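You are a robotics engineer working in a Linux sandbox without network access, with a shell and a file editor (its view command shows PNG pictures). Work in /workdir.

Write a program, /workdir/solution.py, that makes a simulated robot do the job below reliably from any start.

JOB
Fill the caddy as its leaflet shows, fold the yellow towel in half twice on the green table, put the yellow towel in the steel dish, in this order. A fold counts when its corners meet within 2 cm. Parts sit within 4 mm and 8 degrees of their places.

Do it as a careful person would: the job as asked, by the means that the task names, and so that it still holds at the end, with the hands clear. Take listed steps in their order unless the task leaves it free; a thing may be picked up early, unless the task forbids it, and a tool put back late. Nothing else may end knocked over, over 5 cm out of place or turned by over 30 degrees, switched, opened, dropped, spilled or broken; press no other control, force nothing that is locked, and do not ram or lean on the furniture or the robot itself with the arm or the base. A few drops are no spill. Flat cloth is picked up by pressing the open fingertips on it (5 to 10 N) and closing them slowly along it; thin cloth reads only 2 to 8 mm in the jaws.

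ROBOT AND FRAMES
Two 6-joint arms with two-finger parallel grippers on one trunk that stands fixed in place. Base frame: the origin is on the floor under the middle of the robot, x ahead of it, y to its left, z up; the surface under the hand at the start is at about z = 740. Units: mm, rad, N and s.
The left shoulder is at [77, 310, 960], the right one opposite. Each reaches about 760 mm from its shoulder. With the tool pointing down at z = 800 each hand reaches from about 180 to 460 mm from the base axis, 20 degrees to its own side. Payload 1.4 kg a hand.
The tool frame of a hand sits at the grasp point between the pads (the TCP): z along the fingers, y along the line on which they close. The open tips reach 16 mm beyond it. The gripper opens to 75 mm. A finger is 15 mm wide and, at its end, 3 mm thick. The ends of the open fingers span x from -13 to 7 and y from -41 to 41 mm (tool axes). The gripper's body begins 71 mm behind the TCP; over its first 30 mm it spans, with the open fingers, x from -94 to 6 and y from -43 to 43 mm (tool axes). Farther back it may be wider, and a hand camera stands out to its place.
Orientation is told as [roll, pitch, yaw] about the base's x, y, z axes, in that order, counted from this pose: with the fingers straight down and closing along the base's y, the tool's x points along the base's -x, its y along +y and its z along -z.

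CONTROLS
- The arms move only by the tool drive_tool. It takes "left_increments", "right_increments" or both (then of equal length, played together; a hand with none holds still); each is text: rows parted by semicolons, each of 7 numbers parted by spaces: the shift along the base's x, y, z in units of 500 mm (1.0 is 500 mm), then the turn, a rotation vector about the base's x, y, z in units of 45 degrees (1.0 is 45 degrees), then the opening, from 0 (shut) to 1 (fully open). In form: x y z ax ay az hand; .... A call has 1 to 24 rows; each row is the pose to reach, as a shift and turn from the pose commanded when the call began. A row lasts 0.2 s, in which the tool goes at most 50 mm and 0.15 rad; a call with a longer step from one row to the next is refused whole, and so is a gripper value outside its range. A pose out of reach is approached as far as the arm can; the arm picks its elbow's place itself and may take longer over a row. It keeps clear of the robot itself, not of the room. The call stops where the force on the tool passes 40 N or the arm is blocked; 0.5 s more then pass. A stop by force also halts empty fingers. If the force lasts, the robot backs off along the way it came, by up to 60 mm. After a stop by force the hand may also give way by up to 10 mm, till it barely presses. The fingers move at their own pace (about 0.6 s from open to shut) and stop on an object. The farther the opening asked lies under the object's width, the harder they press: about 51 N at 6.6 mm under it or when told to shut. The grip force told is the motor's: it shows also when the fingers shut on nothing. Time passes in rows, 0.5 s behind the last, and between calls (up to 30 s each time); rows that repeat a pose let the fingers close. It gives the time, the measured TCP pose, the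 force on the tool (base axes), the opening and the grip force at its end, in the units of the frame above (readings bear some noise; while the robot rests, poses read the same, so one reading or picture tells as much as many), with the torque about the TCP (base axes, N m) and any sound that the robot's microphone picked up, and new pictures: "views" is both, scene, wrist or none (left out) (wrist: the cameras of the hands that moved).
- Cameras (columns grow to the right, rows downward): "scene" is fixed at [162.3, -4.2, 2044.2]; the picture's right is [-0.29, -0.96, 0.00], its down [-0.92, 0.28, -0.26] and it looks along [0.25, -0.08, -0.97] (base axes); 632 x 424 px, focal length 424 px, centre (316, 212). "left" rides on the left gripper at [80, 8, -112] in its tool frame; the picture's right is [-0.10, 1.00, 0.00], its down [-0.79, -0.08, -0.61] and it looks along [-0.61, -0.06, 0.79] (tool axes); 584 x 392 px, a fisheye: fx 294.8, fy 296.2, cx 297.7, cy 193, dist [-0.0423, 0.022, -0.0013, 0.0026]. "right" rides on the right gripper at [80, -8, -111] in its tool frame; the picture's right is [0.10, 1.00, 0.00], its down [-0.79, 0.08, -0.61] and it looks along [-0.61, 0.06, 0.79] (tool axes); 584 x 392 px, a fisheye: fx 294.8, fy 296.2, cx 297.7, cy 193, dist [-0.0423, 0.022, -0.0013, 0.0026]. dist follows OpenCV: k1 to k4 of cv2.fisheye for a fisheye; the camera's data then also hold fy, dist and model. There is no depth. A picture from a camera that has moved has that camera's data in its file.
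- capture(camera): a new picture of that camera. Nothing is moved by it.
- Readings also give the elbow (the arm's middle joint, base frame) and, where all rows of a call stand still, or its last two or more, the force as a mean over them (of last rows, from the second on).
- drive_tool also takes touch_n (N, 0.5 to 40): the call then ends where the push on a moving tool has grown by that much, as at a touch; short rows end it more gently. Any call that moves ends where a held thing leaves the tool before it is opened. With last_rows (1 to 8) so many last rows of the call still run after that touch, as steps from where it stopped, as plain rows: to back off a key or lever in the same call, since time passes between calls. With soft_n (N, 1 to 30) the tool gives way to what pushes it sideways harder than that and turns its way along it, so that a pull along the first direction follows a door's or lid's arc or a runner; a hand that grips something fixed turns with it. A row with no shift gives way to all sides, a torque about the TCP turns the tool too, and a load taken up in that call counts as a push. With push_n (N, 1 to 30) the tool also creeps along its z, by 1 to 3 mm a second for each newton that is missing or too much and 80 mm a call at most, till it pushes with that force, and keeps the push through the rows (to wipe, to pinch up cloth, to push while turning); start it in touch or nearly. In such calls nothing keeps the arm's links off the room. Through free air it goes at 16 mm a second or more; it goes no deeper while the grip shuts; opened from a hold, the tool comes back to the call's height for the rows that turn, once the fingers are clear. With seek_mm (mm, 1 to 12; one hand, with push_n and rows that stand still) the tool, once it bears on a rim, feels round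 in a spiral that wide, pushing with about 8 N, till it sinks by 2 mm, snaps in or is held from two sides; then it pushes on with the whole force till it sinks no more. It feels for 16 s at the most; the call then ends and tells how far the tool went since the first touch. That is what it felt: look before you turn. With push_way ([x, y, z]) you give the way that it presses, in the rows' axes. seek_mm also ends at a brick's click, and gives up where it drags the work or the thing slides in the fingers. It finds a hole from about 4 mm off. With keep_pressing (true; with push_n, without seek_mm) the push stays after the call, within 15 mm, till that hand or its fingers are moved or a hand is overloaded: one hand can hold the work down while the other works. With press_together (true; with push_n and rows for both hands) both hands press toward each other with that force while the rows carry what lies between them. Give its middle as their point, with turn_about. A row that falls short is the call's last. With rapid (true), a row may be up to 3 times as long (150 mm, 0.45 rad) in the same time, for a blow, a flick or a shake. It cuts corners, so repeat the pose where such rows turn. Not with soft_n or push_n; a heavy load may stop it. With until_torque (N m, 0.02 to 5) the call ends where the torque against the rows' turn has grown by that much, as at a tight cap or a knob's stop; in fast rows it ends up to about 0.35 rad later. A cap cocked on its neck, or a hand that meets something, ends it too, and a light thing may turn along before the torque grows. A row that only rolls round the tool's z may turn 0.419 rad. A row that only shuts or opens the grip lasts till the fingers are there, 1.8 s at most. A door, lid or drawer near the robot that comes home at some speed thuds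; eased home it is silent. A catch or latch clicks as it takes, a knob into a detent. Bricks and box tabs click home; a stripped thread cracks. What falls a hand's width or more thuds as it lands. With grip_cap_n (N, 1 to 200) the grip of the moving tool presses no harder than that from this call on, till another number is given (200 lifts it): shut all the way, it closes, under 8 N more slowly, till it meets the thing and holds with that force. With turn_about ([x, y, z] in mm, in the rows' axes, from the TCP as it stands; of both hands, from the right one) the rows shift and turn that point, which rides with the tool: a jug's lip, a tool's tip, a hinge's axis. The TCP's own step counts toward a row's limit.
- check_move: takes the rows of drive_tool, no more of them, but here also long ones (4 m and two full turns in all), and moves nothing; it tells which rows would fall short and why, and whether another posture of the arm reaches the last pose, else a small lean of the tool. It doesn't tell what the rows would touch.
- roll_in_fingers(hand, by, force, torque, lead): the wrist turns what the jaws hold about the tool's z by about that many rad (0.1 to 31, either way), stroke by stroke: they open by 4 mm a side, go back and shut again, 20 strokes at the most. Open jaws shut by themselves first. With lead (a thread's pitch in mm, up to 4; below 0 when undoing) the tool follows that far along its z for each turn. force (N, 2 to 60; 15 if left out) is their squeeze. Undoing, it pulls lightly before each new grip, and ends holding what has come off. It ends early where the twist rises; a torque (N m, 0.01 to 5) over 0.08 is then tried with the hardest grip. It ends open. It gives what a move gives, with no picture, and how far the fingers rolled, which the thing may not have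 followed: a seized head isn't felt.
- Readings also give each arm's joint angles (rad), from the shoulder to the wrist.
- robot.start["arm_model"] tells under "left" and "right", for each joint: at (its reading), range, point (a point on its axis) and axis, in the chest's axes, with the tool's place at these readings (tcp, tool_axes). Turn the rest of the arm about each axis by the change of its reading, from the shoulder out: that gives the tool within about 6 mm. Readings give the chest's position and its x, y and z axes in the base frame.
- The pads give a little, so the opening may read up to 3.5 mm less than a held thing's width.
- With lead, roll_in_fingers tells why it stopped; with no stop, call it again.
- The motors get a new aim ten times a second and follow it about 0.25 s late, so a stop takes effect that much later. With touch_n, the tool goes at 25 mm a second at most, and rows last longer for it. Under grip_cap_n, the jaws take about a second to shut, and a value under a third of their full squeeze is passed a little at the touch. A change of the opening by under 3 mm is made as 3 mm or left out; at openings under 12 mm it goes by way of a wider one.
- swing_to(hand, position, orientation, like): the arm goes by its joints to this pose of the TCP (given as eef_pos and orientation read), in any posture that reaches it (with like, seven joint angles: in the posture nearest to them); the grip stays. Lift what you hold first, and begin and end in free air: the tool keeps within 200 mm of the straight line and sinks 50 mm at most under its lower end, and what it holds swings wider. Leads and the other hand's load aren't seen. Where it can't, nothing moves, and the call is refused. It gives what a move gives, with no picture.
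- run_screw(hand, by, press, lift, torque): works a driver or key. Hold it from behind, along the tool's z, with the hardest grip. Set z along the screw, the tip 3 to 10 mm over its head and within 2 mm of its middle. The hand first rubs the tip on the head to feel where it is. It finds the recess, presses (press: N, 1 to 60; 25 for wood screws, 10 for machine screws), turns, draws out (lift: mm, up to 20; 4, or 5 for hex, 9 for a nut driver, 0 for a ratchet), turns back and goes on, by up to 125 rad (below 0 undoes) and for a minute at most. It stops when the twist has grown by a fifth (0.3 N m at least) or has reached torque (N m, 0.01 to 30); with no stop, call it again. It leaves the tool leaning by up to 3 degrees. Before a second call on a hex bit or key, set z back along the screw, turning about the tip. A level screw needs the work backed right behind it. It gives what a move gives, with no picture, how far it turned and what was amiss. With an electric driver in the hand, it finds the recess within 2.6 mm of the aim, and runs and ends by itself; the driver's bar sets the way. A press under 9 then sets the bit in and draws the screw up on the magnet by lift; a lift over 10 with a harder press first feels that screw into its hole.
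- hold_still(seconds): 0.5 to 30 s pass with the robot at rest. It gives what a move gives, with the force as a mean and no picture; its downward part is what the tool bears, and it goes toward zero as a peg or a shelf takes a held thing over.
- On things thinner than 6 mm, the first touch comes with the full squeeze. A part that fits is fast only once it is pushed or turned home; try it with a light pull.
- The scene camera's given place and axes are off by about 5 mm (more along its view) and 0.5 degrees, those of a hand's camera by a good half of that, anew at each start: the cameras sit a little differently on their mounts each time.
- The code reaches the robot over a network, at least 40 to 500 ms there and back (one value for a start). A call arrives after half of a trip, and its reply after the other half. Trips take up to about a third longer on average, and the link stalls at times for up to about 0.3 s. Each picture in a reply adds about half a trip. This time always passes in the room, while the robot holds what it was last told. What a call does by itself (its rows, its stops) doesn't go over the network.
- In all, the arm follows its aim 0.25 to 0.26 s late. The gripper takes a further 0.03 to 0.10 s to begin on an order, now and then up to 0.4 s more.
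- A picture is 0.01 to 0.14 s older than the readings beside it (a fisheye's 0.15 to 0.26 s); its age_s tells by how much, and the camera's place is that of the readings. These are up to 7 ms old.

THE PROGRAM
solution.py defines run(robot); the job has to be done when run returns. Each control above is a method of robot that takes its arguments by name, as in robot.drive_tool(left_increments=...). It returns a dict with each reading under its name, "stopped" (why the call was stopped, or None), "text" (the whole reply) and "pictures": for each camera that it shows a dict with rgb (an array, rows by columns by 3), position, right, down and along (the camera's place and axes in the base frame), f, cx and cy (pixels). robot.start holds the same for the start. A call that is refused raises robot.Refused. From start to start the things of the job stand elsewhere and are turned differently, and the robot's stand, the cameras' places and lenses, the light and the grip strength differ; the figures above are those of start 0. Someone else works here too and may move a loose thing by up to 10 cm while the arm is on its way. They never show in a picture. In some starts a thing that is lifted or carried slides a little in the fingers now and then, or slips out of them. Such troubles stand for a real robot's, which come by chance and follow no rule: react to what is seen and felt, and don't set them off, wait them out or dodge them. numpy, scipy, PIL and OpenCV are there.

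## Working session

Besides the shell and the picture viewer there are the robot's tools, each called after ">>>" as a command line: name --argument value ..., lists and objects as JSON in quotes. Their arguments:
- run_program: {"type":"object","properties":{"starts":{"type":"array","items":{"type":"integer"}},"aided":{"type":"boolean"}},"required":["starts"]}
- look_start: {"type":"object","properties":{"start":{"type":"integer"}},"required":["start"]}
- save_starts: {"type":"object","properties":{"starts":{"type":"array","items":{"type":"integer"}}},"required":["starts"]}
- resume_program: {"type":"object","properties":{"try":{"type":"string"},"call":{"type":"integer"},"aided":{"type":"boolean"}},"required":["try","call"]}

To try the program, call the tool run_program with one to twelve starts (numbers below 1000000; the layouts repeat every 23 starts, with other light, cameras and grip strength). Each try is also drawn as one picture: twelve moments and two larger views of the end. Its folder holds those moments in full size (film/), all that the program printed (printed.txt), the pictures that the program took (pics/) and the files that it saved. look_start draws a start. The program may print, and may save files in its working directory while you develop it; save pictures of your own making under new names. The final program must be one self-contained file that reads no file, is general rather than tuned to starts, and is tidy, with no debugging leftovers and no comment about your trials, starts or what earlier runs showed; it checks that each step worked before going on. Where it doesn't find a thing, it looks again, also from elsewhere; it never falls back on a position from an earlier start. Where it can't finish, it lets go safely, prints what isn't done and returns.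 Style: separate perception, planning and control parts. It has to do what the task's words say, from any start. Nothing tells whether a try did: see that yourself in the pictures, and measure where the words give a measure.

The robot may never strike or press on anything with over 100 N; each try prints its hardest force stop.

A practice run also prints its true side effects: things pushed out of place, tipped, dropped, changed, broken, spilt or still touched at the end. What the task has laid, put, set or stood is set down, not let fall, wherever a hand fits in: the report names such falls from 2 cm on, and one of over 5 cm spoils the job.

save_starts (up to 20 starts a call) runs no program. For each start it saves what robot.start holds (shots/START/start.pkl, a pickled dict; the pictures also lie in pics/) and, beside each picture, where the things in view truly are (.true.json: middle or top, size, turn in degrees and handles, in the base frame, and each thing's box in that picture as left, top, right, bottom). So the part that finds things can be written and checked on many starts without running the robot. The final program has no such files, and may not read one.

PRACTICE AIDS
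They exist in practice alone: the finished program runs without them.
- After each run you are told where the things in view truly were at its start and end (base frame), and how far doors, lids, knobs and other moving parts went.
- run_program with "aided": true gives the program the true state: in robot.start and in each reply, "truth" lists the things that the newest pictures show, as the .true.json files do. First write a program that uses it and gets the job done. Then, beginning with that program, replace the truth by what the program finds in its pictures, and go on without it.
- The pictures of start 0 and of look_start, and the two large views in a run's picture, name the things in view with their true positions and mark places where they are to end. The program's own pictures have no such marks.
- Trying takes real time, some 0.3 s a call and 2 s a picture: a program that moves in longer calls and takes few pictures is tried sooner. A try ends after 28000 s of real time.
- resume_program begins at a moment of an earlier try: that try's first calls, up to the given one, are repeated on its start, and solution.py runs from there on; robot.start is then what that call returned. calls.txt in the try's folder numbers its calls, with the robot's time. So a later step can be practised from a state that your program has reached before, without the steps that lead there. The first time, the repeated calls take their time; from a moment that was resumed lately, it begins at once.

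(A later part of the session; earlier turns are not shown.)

View /workdir/w/a.png

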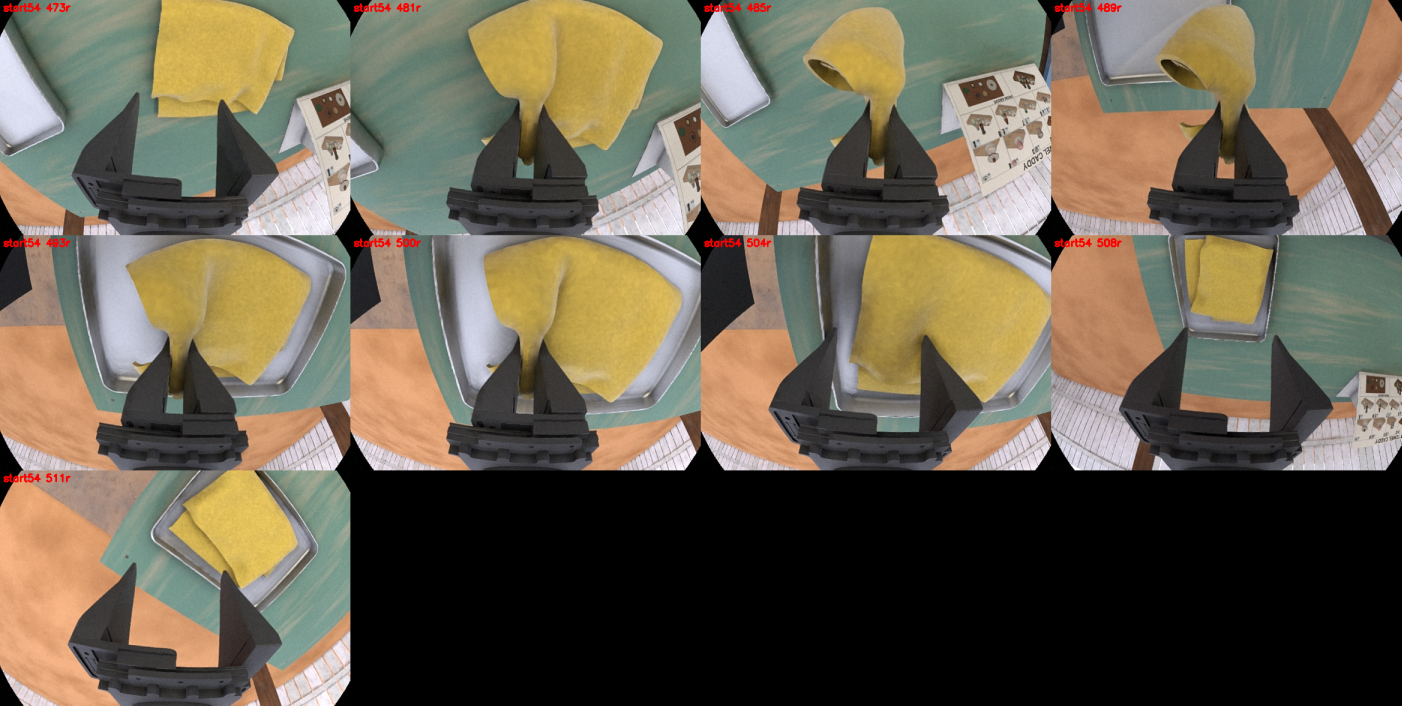

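```bash
cd /workdir; wc -l src/*.py; cat solution.py
```

```text
   218 src/a_geom.py
   502 src/b_calib.py
   359 src/c_things.py
   143 src/d_scene.py
   259 src/d_towel.py
    36 src/dev.py
   433 src/e_cloth.py
   172 src/e_space.py
   179 src/e_transfer.py
   154 src/f_rig.py
   112 src/g_moves.py
   341 src/h_caddy.py
   397 src/i_towel.py
    46 src/m0.py
   101 src/x0.py
    51 src/x1.py
    45 src/x10.py
    63 src/x2.py
     7 src/x3.py
    46 src/x4.py
    63 src/x5.py
    33 src/x6.py
    56 src/x7.py
    34 src/x8.py
    41 src/x9.py
  3891 total
import sys; sys.path.insert(0,'/workdir/src')
from x10 import *
def run(robot):
    op,F,_=resume(robot,'/workdir/runs/022_start54/state_f1b.pkl'); T=Dev(op); wedge(op)
    def job():
        G=vee(T,F,d=42.,stub=34.,grasp=(48.,10.,11.)); tap(T,G); stow3(T,G)
    guard(T,job)
```

```bash
cd /workdir; cat src/x10.py
```

```text
"""dev-only: page turn in two hands that lean apart"""
from x9 import *
def vee(T,F,d=38.,far=165.,stub=26.,last=(24.,.9),grasp=(52.,10.,12.),drop=(85,92,.7)):
    op,rig,C=T.operator,T.rig,T.planner; op.park('left'); T.yaw=yaw=bearing(F.frame.R[:,0]); T.log('start',False)
    T.take_corner(Pinch('right',F.corner(-1,1),'behind',[Grasp(2,*grasp,d)]+[Grasp(2,g.opening,g.out,g.force,d) for g in BY_EDGE[2][2:]],1.,0.,0.,CLOTH_Z+3.)); T.log('held')
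    base=Pose(at_height(F.corner(-1,-1).point,TABLE_Z),F.frame.R); tip=base.to_local(tips(T)['right']); note('tip',tip)
    def hand(side,x,s,h,c): return C.hand_at(side,base.to_world((x,s,h)),yaw,cant=c)
    def both(s,h,c,w=5.):
        for k in np.arange(0,.5,.05):
            H={'right':hand('right',d,s,h,c+k/2),'left':hand('left',far,s,h,-.6-k)}
            if None not in H.values() and C.apart(H,w): note('both',s,k); return H
    rig.move('right',hand('right',d,tip[1],22,.45),step=15)
    w,c=52.,.6; line=Pose(base.to_world((far,F.size[1]+5,0)),base.R@rot_z(-math.pi/2))
    first=np.array([w/2*math.cos(c),0,3+(w/2+2.5)*math.sin(c)]); end=np.array([w*math.cos(c)-4,0,8.])
    pose=C.hand_at('left',line.to_world(first),yaw,cant=-c); T.hover('left',pose,w); pose=pose.shifted(edge_at(T,'left',line).p-line.p)
    rig.move('left',pose.shifted(8*UP-8*line.R[:,0]),pose,step=20); rig.settle({'left':pose},1.,2); sh=np.linspace(0,1,9)[1:]
    if not rig.drive({'left':[rig.arms['left'].aim.shifted(k*line.R@(end-first)) for k in sh]},{'left':list(w*(1-sh))}): note('cut',rig.reply['stopped']); rig.grip({'left':0},2)
    T.holds['left']=Hold(w,0); note('width',rig.arms['left'].width); T.log('shut')
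    T.carry([both(232,75,.3),both(175,128,.3)],16.); T.log('top'); T.carry([both(120,120,.45),both(*drop,36.)],16.); T.log('near')
    T.holds.pop('left'); rig.grip({'left':36},3); h=rig.hand('left'); rig.move('left',h.shifted(-40*h.R[:,2]),h.shifted(-60*h.R[:,2]+60*base.R[:,1]),step=25); T.log('dropped')
    end=hand('right',d,stub,*last); rig.move('right',hand('right',d,stub+20,48,last[1]),end,step=14); rig.settle({'right':end},1.5,1); T.log('laid')
    back_out(T,'right',-base.R[:,1],last[1]); T.log('out')
    F=T.measure(base.to_world((100,70,0)),yaw); print('f2',rig.robot.n,T.st()); note('==',T.st()); save(op,'f2',F); return F
def tap(T,F,x=18.,deep=22.,z=1.5):
    rig,C=T.rig,T.planner; yaw=bearing(F.frame.R[:,0]); c=F.corner(-1,-1); inward=F.frame.R[:,1]
    def hand(c,s,h): return C.hand_at('right',at_height(c.point+x*F.frame.R[:,0]+s*inward,TABLE_Z+h),yaw)
    T.hover('right',hand(c,-15,z),0.); c=T.sight('right',c.point,35.,0,CLOTH_Z+6) or c; note('tap at',c.point)
    rig.move('right',hand(c,-15,12),step=25); rig.settle({'right':hand(c,-15,z)},.7,3); T.log('beside')
    for k in (.5,1.):
        rig.move('right',hand(c,k*deep-3,z),step=4); T.log('pushed'); note('tip',tips(T)['right'])
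    rig.move('right',hand(c,-10,z+2),hand(c,-15,50),step=12); T.log('tapped')
def stow3(T,F,grasp=(70.,9.,14.),cant=.8,d=60.):
    op,rig,C=T.operator,T.rig,T.planner; op.park('left'); T.yaw=yaw=bearing(F.frame.R[:,0])
    def pinch(c): return Pinch('right',Corner(c.point,*F.frame.R.T[:2]),'ahead',[Grasp(4,*grasp,d)])
    c=F.corner(-1,-1); T.hover('right',C.pinch_hand(pinch(c)),grasp[0]); c=T.sight('right',c.point,35.,0,CLOTH_Z+6) or c; pose=C.pinch_hand(pinch(c))
    T.gather('right',pose,Hold(grasp[0],-np.sign(pose.R[:,1]@pinch(c).across)),grasp[2],3.); T.log('shut')
    def hand(base,x,s,h,c): return C.hand_at('right',base.to_world((x,s,h)),bearing(base.R[:,0]),cant=c)
    dish=T.scene.things['dish'].pose; floor=Pose(at_height(dish.p,DISH_FLOOR),rot_z(wrap(2*bearing(dish.R[:,0]))/2)); base=Pose(at_height(c.point,TABLE_Z),F.frame.R); x=d-100
    up=[hand(base,d,*a) for a in ((70,70,.1),(110,135,0.),(125,205,0.))]; way=[hand(floor,x,*a) for a in ((-62,205,0.),(-62,135,-.1),(-45,115,-.35),(-10,85,-.6),(28,50,-cant),(48,20,-cant))]
    rig.move('right',*up,step=18); T.log('lifted'); rig.move('right',*T.space.sweep('right',up[-1],way[0]),step=25,turn=.1,rest=3); T.log('over')
    rig.move('right',*way[1:4],step=14); T.log('half'); rig.move('right',*way[4:],step=14); rig.settle({'right':way[-1]},1.5,1); T.log('laid')
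    T.holds={}; away=floor.R[:,1]; n=-math.cos(cant)*away+math.sin(cant)*UP; ws=[14,20,26,32,38,40,40,40]; bs=[0,0,0,3,10,22,38,55]
    rig.drive({'right':[rig.arms['right'].aim.shifted(max(w-22,0)/2*n+b*away+.7*b*UP) for w,b in zip(ws,bs)]},{'right':ws}); T.log('out')
    rig.follow({'right':[T.space.lifted('right',rig.hand('right'),rig.hand('right').p[2]+70)]},step=25)
    F=T.measure(dish.p,T.yaw,750.); print('dish',rig.robot.n,T.st()); note('==',T.st()); return F
```

```bash
cd /workdir; cat src/i_towel.py
```

```text
from h_caddy import *  # build: drop

# ======================================================================================
# Control: taking and leaving cloth
# ======================================================================================


class Hold:
    """Cloth in a hand: the opening that gathered it, and toward which finger (1 or -1 along y) its edge lies."""

    def __init__(self, opening, edge, pinch=None):
        self.opening, self.edge, self.pinch = opening, edge, pinch


class ClothHands:
    """The ways in which the hands take cloth and leave it."""

    def __init__(self, operator):
        self.operator, self.rig, self.scene, self.space = operator, operator.rig, operator.scene, operator.space
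        self.planner = ClothPlanner(self.space)
        self.holds = {}

    def map_towel(self, middle, size=150.0, cell=2.0, z=CLOTH_Z):
        """Look at the towel from above till all of its outline is well seen."""
        self.operator.park("left")
        towel = TowelMap(middle, 225.0 * cell, cell, z)
        points = Grid(np.subtract(middle[:2], size), np.add(middle[:2], size), size).points(z).reshape(-1, 3)
        for _ in range(4):
            view = self.operator.view("right", points, (300.0, 360.0, 420.0), towel.eyes)
            towel.add(view, self.scene.hidden("towel", "dish"))
            if not towel.area:
                self.scene.lost.add("towel")
                raise Trouble("the towel is not where it was")
            points = towel.doubtful(0.12)[::3]
            if len(points) < 2:
                break
            points = points + 25.0 * line_of_sight(towel.middle, points)[0]
        self.scene.things["towel"] = Heap(towel)
        return towel

    def sight(self, side, point, reach, under=0, z=CLOTH_Z):
        """The corner near the point as the hand's own camera shows it now, in the arm's terms; or None."""
        view = self.operator.look(side)
        patch = TowelMap(point, 130.0, 1.0, z)
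        patch.add(view, self.scene.hidden("towel"))
        seen = patch.corner_near(point, reach)
        return seen and (seen.uppermost(view, under) if under else seen).placed(view.slack)

    def hover(self, side, pose, opening):
        """Bring the hand to where its camera shows the cloth that it is to touch at this pose."""
        self.operator.note_arms()
        above = self.planner.sighting(side, pose, opening)
        if above is None:
            raise Trouble(f"the {side} hand cannot get at the towel")
        self.operator.go(side, above, opening, ignore=("towel",))

    def press(self, poses, force):
        """Bring the fingertips down to these poses from just above, and press them on the cloth."""
        rig = self.rig
        above = {side: pose.shifted(8.0 * UP) for side, pose in poses.items()}
        if not rig.follow({side: [pose] for side, pose in above.items()}, step=25.0):
            note('cut', rig.reply['text'][:260])
        rig.settle(above, 1.0, 2)
        rig.nudge({side: rig.arms[side].give(pose, -force * UP, pose.to_world(FINGER_TIP * UP)) - 8.0 * np.eye(6)[2]
                   for side, pose in poses.items()}, step=10.0, rest=2)

    def wipe(self, openings, still):
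        """Bring the fingers to these openings slowly; one (1 or -1 along y; 0 for neither) stays where it is."""
        arms = self.rig.arms
        changes = {side: opening - arms[side].width for side, opening in openings.items()}
        shares = np.linspace(0.0, 1.0, 2 + round(max(map(abs, changes.values())) / 7.0))[1:]
        shifts = {side: -still[side] * changes[side] / 2 * unit(at_height(self.rig.hand(side).R[:, 1], 0.0))
                  for side in openings}
        done = self.rig.drive({side: [arms[side].aim.shifted(share * shifts[side]) for share in shares] for side in openings},
                              {side: list(arms[side].width + shares * changes[side]) for side in openings})
        if not done:
            self.rig.grip(openings, 2)
        return shifts

    def gather(self, side, pose, hold, force, least, most=FULL_OPENING):
        """Shut the open fingertips on the cloth, toward the inner one, and lift it a little; tells whether they hold enough."""
        self.press({side: pose}, force)
        shift = self.wipe({side: 0.0}, {side: -0.9 * hold.edge})[side]
        self.rig.move(side, pose.shifted(0.6 * shift + 18.0 * UP), step=12.0)
        self.holds[side] = hold
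        note('pinch', side, hold.opening, force, 'tilt', tilt_of(pose) * 57, 'width', self.rig.arms[side].width)
        if not least <= self.rig.arms[side].width <= most:
            self.leave({side: pose.shifted(0.6 * shift)})
        return side in self.holds

    def take_corner(self, pinch, reach=35.0):
        """Pinch the corner, by one grasp after the other until the fingers hold all of its layers."""
        side, grasps = pinch.side, pinch.grasps
        for k, grasp in enumerate(grasps):
            self.operator.note_arms()
            pose = self.planner.beside(pinch.anew(pinch.corner, grasps[k:]))[1]
            if pose is not None:
                self.hover(side, pose, grasp.opening)
                seen = self.sight(side, pinch.corner.point, reach, pinch.corner.under, pinch.rim)
                note('sight', side, seen and (seen.point - pinch.corner.point, round(seen.flaw, 1)))
                if seen is None or seen.inward @ pinch.corner.inward < 0.8:
                    raise Trouble("the towel's corner is not where it was")
                pinch, pose = self.planner.beside(pinch.anew(seen, grasps[k:]))
            if pose is None:
                raise Trouble(f"the {side} hand cannot reach the towel's corner")
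            hold = Hold(grasp.opening, -np.sign(pose.R[:, 1] @ pinch.across), pinch)
            if self.gather(side, pose, hold, grasp.force, grasp.least, grasp.most if pinch.corner.under else FULL_OPENING):
                return
        raise Trouble(f"the {side} hand does not get hold of the towel")

    def check_holds(self):
        if any(self.rig.arms[side].width < 1.0 for side in self.holds):
            raise Trouble("the towel has slipped out of the fingers")

    def lift_off(self, poses):
        self.rig.follow({side: [self.space.lifted(side, pose, pose.p[2] + rise) or pose for rise in (10.0, 45.0)]
                         for side, pose in poses.items()}, step=15.0)

    def leave(self, poses, force=3.0):
        """Set the held cloth down, and wipe what the fingers have gathered flat again toward its edge."""
        self.press(poses, force)
        holds = {side: self.holds.pop(side) for side in poses}
        self.log('pressed', self.film)
        shifts = self.wipe({side: min(hold.opening + 12.0, FULL_OPENING) for side, hold in holds.items()},
                           {side: -hold.edge for side, hold in holds.items()})
        self.log('opened', self.film)
        self.lift_off({side: pose.shifted(shifts[side]) for side, pose in poses.items()})

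    def let_go(self):
        """Lower whatever cloth the hands still hold onto the table, open them and go up."""
        downs = {}
        for side in self.holds:
            hand = self.rig.hand(side)
            poses = (self.planner.hand_at(side, at_height(hand.p + shift, CLOTH_Z + 15.0), bearing(-hand.R[:, 0]), lean=True)
                     for shift in (0.3 * (hand.p[2] - CLOTH_Z - 40.0) * heading(0.0), np.zeros(3)))
            downs[side] = next((pose for pose in poses if self.planner.free(side, pose, 50.0)), hand)
        self.holds = {}
        if downs:
            self.rig.follow({side: [pose] for side, pose in downs.items()}, step=25.0)
            self.rig.grip({side: 50.0 for side in downs}, 3)
        for side in SIDES:
            if self.rig.hand(side).p[2] < TABLE_Z + 110.0:
                self.operator.rise(side, 60.0)

    def drag(self, drag):
        """Take a corner and draw it along; it is left at the end, unless the other hand is to take its partner."""
        side = drag.pinch.side
        self.operator.park(other(side))
        self.take_corner(drag.pinch)
        self.rig.move(side, *drag.way[:-1], drag.way[-1].shifted(12.0 * UP), step=28.0)
        self.check_holds()
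        if drag.partner is None:
            self.leave({side: drag.way[-1]})

    def haul(self, haul):
        """Take the heap by its middle and slide it along the table."""
        side = haul.side
        self.operator.park(other(side))
        self.hover(side, haul.first, 60.0)
        if not self.gather(side, haul.first, Hold(60.0, 0.0), 8.0, 1.0):
            raise Trouble(f"the {side} hand does not get hold of the towel")
        self.rig.move(side, haul.last.shifted(15.0 * UP), haul.last.shifted(6.0 * UP), step=22.0)
        self.holds.pop(side)
        self.rig.grip({side: 55.0}, 3)
        self.operator.rise(side, 70.0)


# ======================================================================================
# Control: spreading, folding and stowing the towel
# ======================================================================================


def line_between(corners, span):
    """The frame on the line from the "right" to the "left" corner, with y that way, and that line's length up to `span`."""
    across = at_height(corners["left"] - corners["right"], 0.0)
    span = min(np.linalg.norm(across), span + 3.0)
    height = (corners["left"][2] + corners["right"][2]) / 2
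    return Pose(at_height(corners["right"] + span / 2 * unit(across), height), rot_z(bearing(across) - math.pi / 2)), span


class TowelWork(ClothHands):
    """Spreads the towel, folds it twice and lays it in the dish."""

    def __init__(self, operator):
        super().__init__(operator)
        self.tried, self.left_at = [], None

    def spread(self, towel):
        """Make one move toward holding a short hem in both hands; tells whether they now do."""
        for move in filter(None, self.planner.spreading_moves(towel, self.left_at)):
            kind = (type(move), getattr(move, "partner", None) is None)
            if not any(kind == before and np.linalg.norm(move.point - point) < 15.0 for before, point in self.tried):
                break
        else:
            self.tried = []
            raise Trouble("no corner of the towel can be taken")
        self.tried = self.tried[-3:] + [(kind, move.point)]
        if isinstance(move, Haul):
            note('haul', move.side, move.first.p, move.last.p)
            self.haul(move)
            return False
        note('drag', move.pinch.side, move.pinch.hem, move.pinch.sense, move.pinch.corner.point, move.pinch.corner.flaw, move.way[-1].p, move.cost, move.partner)
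        self.drag(move)
        self.left_at = at_height(move.way[-1].to_world(TIP_REACH * UP), CLOTH_Z)
        if move.partner is not None:
            self.take_partner(other(move.pinch.side), move.partner)
        return move.partner is not None

    def take_partner(self, side, expected):
        """Find the other end of the hem that one hand holds, and take it with this one."""
        held, patch = self.rig.hand(other(side)).p, TowelMap(expected, 260.0, 2.0)
        points = Grid(expected[:2] - 70.0, expected[:2] + 70.0, 70.0).points(CLOTH_Z).reshape(-1, 3)
        for _ in range(2):
            patch.add(self.operator.view(side, points, (260.0, 320.0, 380.0), patch.eyes), self.scene.hidden("towel", "dish"))
            partner = patch.hem_end(held, INWARD_HEM[side])
            self.log_map(patch, 'partner', expected, partner and (partner.point, round(partner.flaw, 1)))
            if partner is not None:
                return self.take_corner(FIRST_FOLD.pinch(side, partner))
        raise Trouble("the hem's other corner does not lie free")

    def pinches(self):
        return {side: self.holds[side].pinch for side in SIDES}

    def hem_hands(self, line, span, *stop):
        return self.planner.hem_hands(self.pinches(), line, span, *stop)

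    def carry_hem(self, line, span, way, step=25.0, rest=1):
        """Carry the held side through these places (ahead, height), counted from a line on the table."""
        self.carry([self.hem_hands(line, span, *stop) for stop in way], step, rest)

    def carry(self, stops, step, rest=1):
        if None in stops:
            raise Trouble("the hands cannot carry the towel there")
        if not self.rig.follow({side: [stop[side] for stop in stops] for side in SIDES}, step=step, rest=rest):
            note(self.rig.reply['text'][:300])
            raise Trouble("the hands were stopped with the towel")
        self.check_holds()

    def held_line(self, fold):
        return line_between({side: at_height(self.rig.hand(side).p, CLOTH_Z) for side in SIDES}, fold.span)[0]

    def lift(self, site):
        """Lift the held hem off the table where it lies, and bring it over the site."""
        line = self.held_line(FIRST_FOLD)
        for share in (0.3, 0.6, 1.0):
            stop = (0.0, 0.6 * share * TOWEL_LENGTH)
            if share == 1.0 or self.hem_hands(line.toward(site, share), TOWEL_WIDTH, *stop):
                self.carry_hem(line.toward(site, share), TOWEL_WIDTH, [stop], 30.0, 0)

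    def hang(self, site, shake):
        self.carry_hem(site, TOWEL_WIDTH, [HANG], 35.0, 6)
        if shake:
            beats = [site.R @ beat for beat in [(30.0, 0.0, 0.0), (-20.0, 0.0, -55.0)] * 4 + [(0.0, 0.0, 0.0)] * 6]
            self.rig.drive({side: [self.rig.arms[side].aim.shifted(beat) for beat in beats] for side in SIDES}, rapid=True)
        self.log('hang')

    def lay_out(self):
        """Lay the hanging towel out away from the robot, which leaves its other hem free."""
        site = self.planner.flat_site(self.pinches())
        if site is None:
            raise Trouble("there is no room to lay the towel out")
        self.hang(site, True)
        self.carry_hem(site, TOWEL_WIDTH, LAYING)
        self.holds = {}
        self.rig.grip({side: 50.0 for side in SIDES}, 4)
        self.lift_off({side: self.rig.hand(side) for side in SIDES})
        self.scene.things["towel"].middle = site.to_world((TOWEL_LENGTH / 2, 0.0, 0.0))

    def lower_corners(self, fold, line, reach):
        """The square corners near this line's ends, each as its own hand sees it."""
        found = {}
        for side in SIDES:
            seen = self.sight(side, line.to_world((0.0, OUTWARD[side] * fold.span / 2, 0.0)), reach, 0, fold.rims[side])
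            note('lower', side, seen and (seen.point, round(seen.flaw, 1), line.R.T @ seen.inward * 10))
            if seen is not None and seen.flaw < 3.0 and seen.inward @ line.R @ unit((fold.sense, -OUTWARD[side], 0.0)) > 0.85:
                found[side] = seen.point
        return found

    def bring_over(self, fold, line):
        """Bring the held side over the half that lies on the table; gives the lower corners near this line, or None."""
        self.carry_hem(line, fold.span, fold.over, 22.0, 0)
        corners = {}
        for shift in (0.0, -40.0):
            self.carry_hem(line, fold.span, [(fold.sense * (80.0 + shift), 55.0)], 22.0)
            corners.update(self.lower_corners(fold, line.shifted(fold.sense * (shift + 10.0) * line.R[:, 0]), 65.0))
            if len(corners) == 2:
                break
        self.log('near', False)
        if len(corners) == 2 and abs(np.linalg.norm(corners["left"] - corners["right"]) - fold.span) < 12.0 * fold.layers:
            return corners
        return None

    def lay_over(self, fold, corners):
        """Set the held side down on the lower corners; gives the line between those."""
        self.carry_hem(*line_between(corners, fold.span), [(fold.sense * (fold.stub + 25.0), 30.0 + LAYER * fold.layers)], 15.0)
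        corners.update(self.lower_corners(fold, line_between(corners, fold.span)[0], 15.0))
        line, span = line_between(corners, fold.span)
        hands = self.hem_hands(line, span, fold.sense * fold.stub, 2 * LAYER * fold.layers - 4.0, fold.layers > 1)
        if hands is None:
            raise Trouble("the hands cannot set the towel down")
        self.log('before', False)
        for hold in self.holds.values():
            hold.edge *= fold.sense
        self.leave(hands, 1.0 + fold.layers)
        self.log('left')
        return line

    def fold_once(self):
        """Hang the towel by the hem that the hands hold, lay its lower half on the table and bring that hem back over it.

        Gives the line on which the corners meet; or None, if the towel could only be laid out flatter.
        """
        site = self.planner.fold_site(self.pinches())
        if site is None:
            raise Trouble("there is no room to fold the towel")
        note('site', site.p, bearing(site.R[:, 0]))
        self.lift(site)
        sound = all(hold.pinch.corner.flaw < 1.8 and self.rig.arms[side].width < 6.5 for side, hold in self.holds.items())
        note('widths', [self.rig.arms[side].width for side in SIDES])
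        for attempt in range(2 * sound):
            self.hang(site, attempt > 0)
            self.carry_hem(site, TOWEL_WIDTH, DRAPE)
            corners = self.bring_over(FIRST_FOLD, site)
            if corners is not None:
                return self.lay_over(FIRST_FOLD, corners)
        return self.lay_out()

    def fold_again(self):
        """Turn the held side of the once folded towel over onto its other side; gives the line on which the corners meet."""
        lines = self.planner.swing(self.pinches(), self.held_line(SECOND_FOLD))
        if lines is None:
            raise Trouble("there is no room to fold the towel again")
        note('swing', self.held_line(SECOND_FOLD).p, lines[-1].p, bearing(lines[-1].R[:, 0]))
        self.carry([self.hem_hands(line, SECOND_FOLD.span, 0.0, 22.0) for line in lines], 12.0)
        self.yaw = bearing(lines[-1].R[:, 0]); self.log('swung')
        corners = self.bring_over(SECOND_FOLD, lines[-1].shifted((TOWEL_WIDTH - SECOND_FOLD.stub) * lines[-1].R[:, 0]))
        if corners is None:
            raise Trouble("the towel's lower half does not lie straight")
        return self.lay_over(SECOND_FOLD, corners)

    def measure(self, middle, yaw, z=CLOTH_Z):
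        """The folded towel as a rectangle."""
        towel = self.map_towel(middle, 100.0, 1.5, z)
        folded = towel.rectangle(yaw)
        self.log_map(towel, 'rect', folded.frame.p, bearing(folded.frame.R[:, 0]), folded.size, round(folded.stray))
        return folded

    def take_top(self, folded):
        """Take the upper layer of the once folded towel by its hem."""
        self.operator.park("left")
        for side in SIDES[::-1]:
            corner = folded.corner(-1, OUTWARD[side], 1)
            self.take_corner(FIRST_FOLD.pinch(side, corner).anew(corner, UPPER_EDGE), 50.0)

    def take_side(self, folded):
        """Take both layers of the once folded towel at the ends of its left side."""
        tug = self.planner.side_tug(folded)
        if tug is None:
            raise Trouble("the hands cannot take the folded towel's side")
        note('side tug', tug.pinch.side, tug.way[0].p - tug.point)
        self.drag(tug)
        self.take_corner(tug.partner, 65.0)

    def find_dish(self):
        dish = self.scene.things["dish"].pose
        points = dish.to_world([(x, y, 15.0) for x in (-160.0, 0.0, 160.0) for y in (-130.0, 0.0, 130.0)])
        views = []
        for _ in range(2):
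            views.append(self.operator.view("right", points, (330.0, 380.0, 430.0), [view.camera.pose.p for view in views]))
        found = search_dish(views, self.scene.calibration)
        note('dish', dish.p, found and found.pose.p)
        if found is None:
            raise Trouble("the dish is not where it was")
        self.scene.things["dish"] = found

    def stow(self, folded):
        """Take all layers of the twice folded towel by the side that has the hems, carry it to the dish and lay it in."""
        self.find_dish()
        pinch, way = self.planner.hem_side_pinch(folded), self.planner.into_dish(folded.size[1], 33.0)
        if pinch is None or way is None:
            raise Trouble("the right hand cannot bring the towel to the dish")
        pose = self.planner.pinch_hand(pinch)
        self.hover("right", pose, pinch.opening)
        pose = self.operator.look("right").slack @ pose
        if not self.gather("right", pose, Hold(pinch.opening, -1.0), pinch.grasp.force, pinch.grasp.least):
            raise Trouble("the right hand does not get hold of all the layers")
        self.log('pinched')
        hand = self.rig.hand("right")
        high = self.space.lifted("right", hand.shifted(60.0 * folded.frame.R[:, 1]), way[0].p[2])
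        self.rig.move("right", hand.toward(high, 0.5).shifted(20.0 * UP), high, step=20.0)
        self.log('lifted')
        self.rig.move("right", *self.space.sweep("right", high, way[0]), step=25.0, rest=3)
        self.check_holds()
        self.log('over')
        self.rig.move("right", *way[1:-1], step=14.0)
        self.log('laid')
        self.leave({"right": way[-1]}, 4.0)
```

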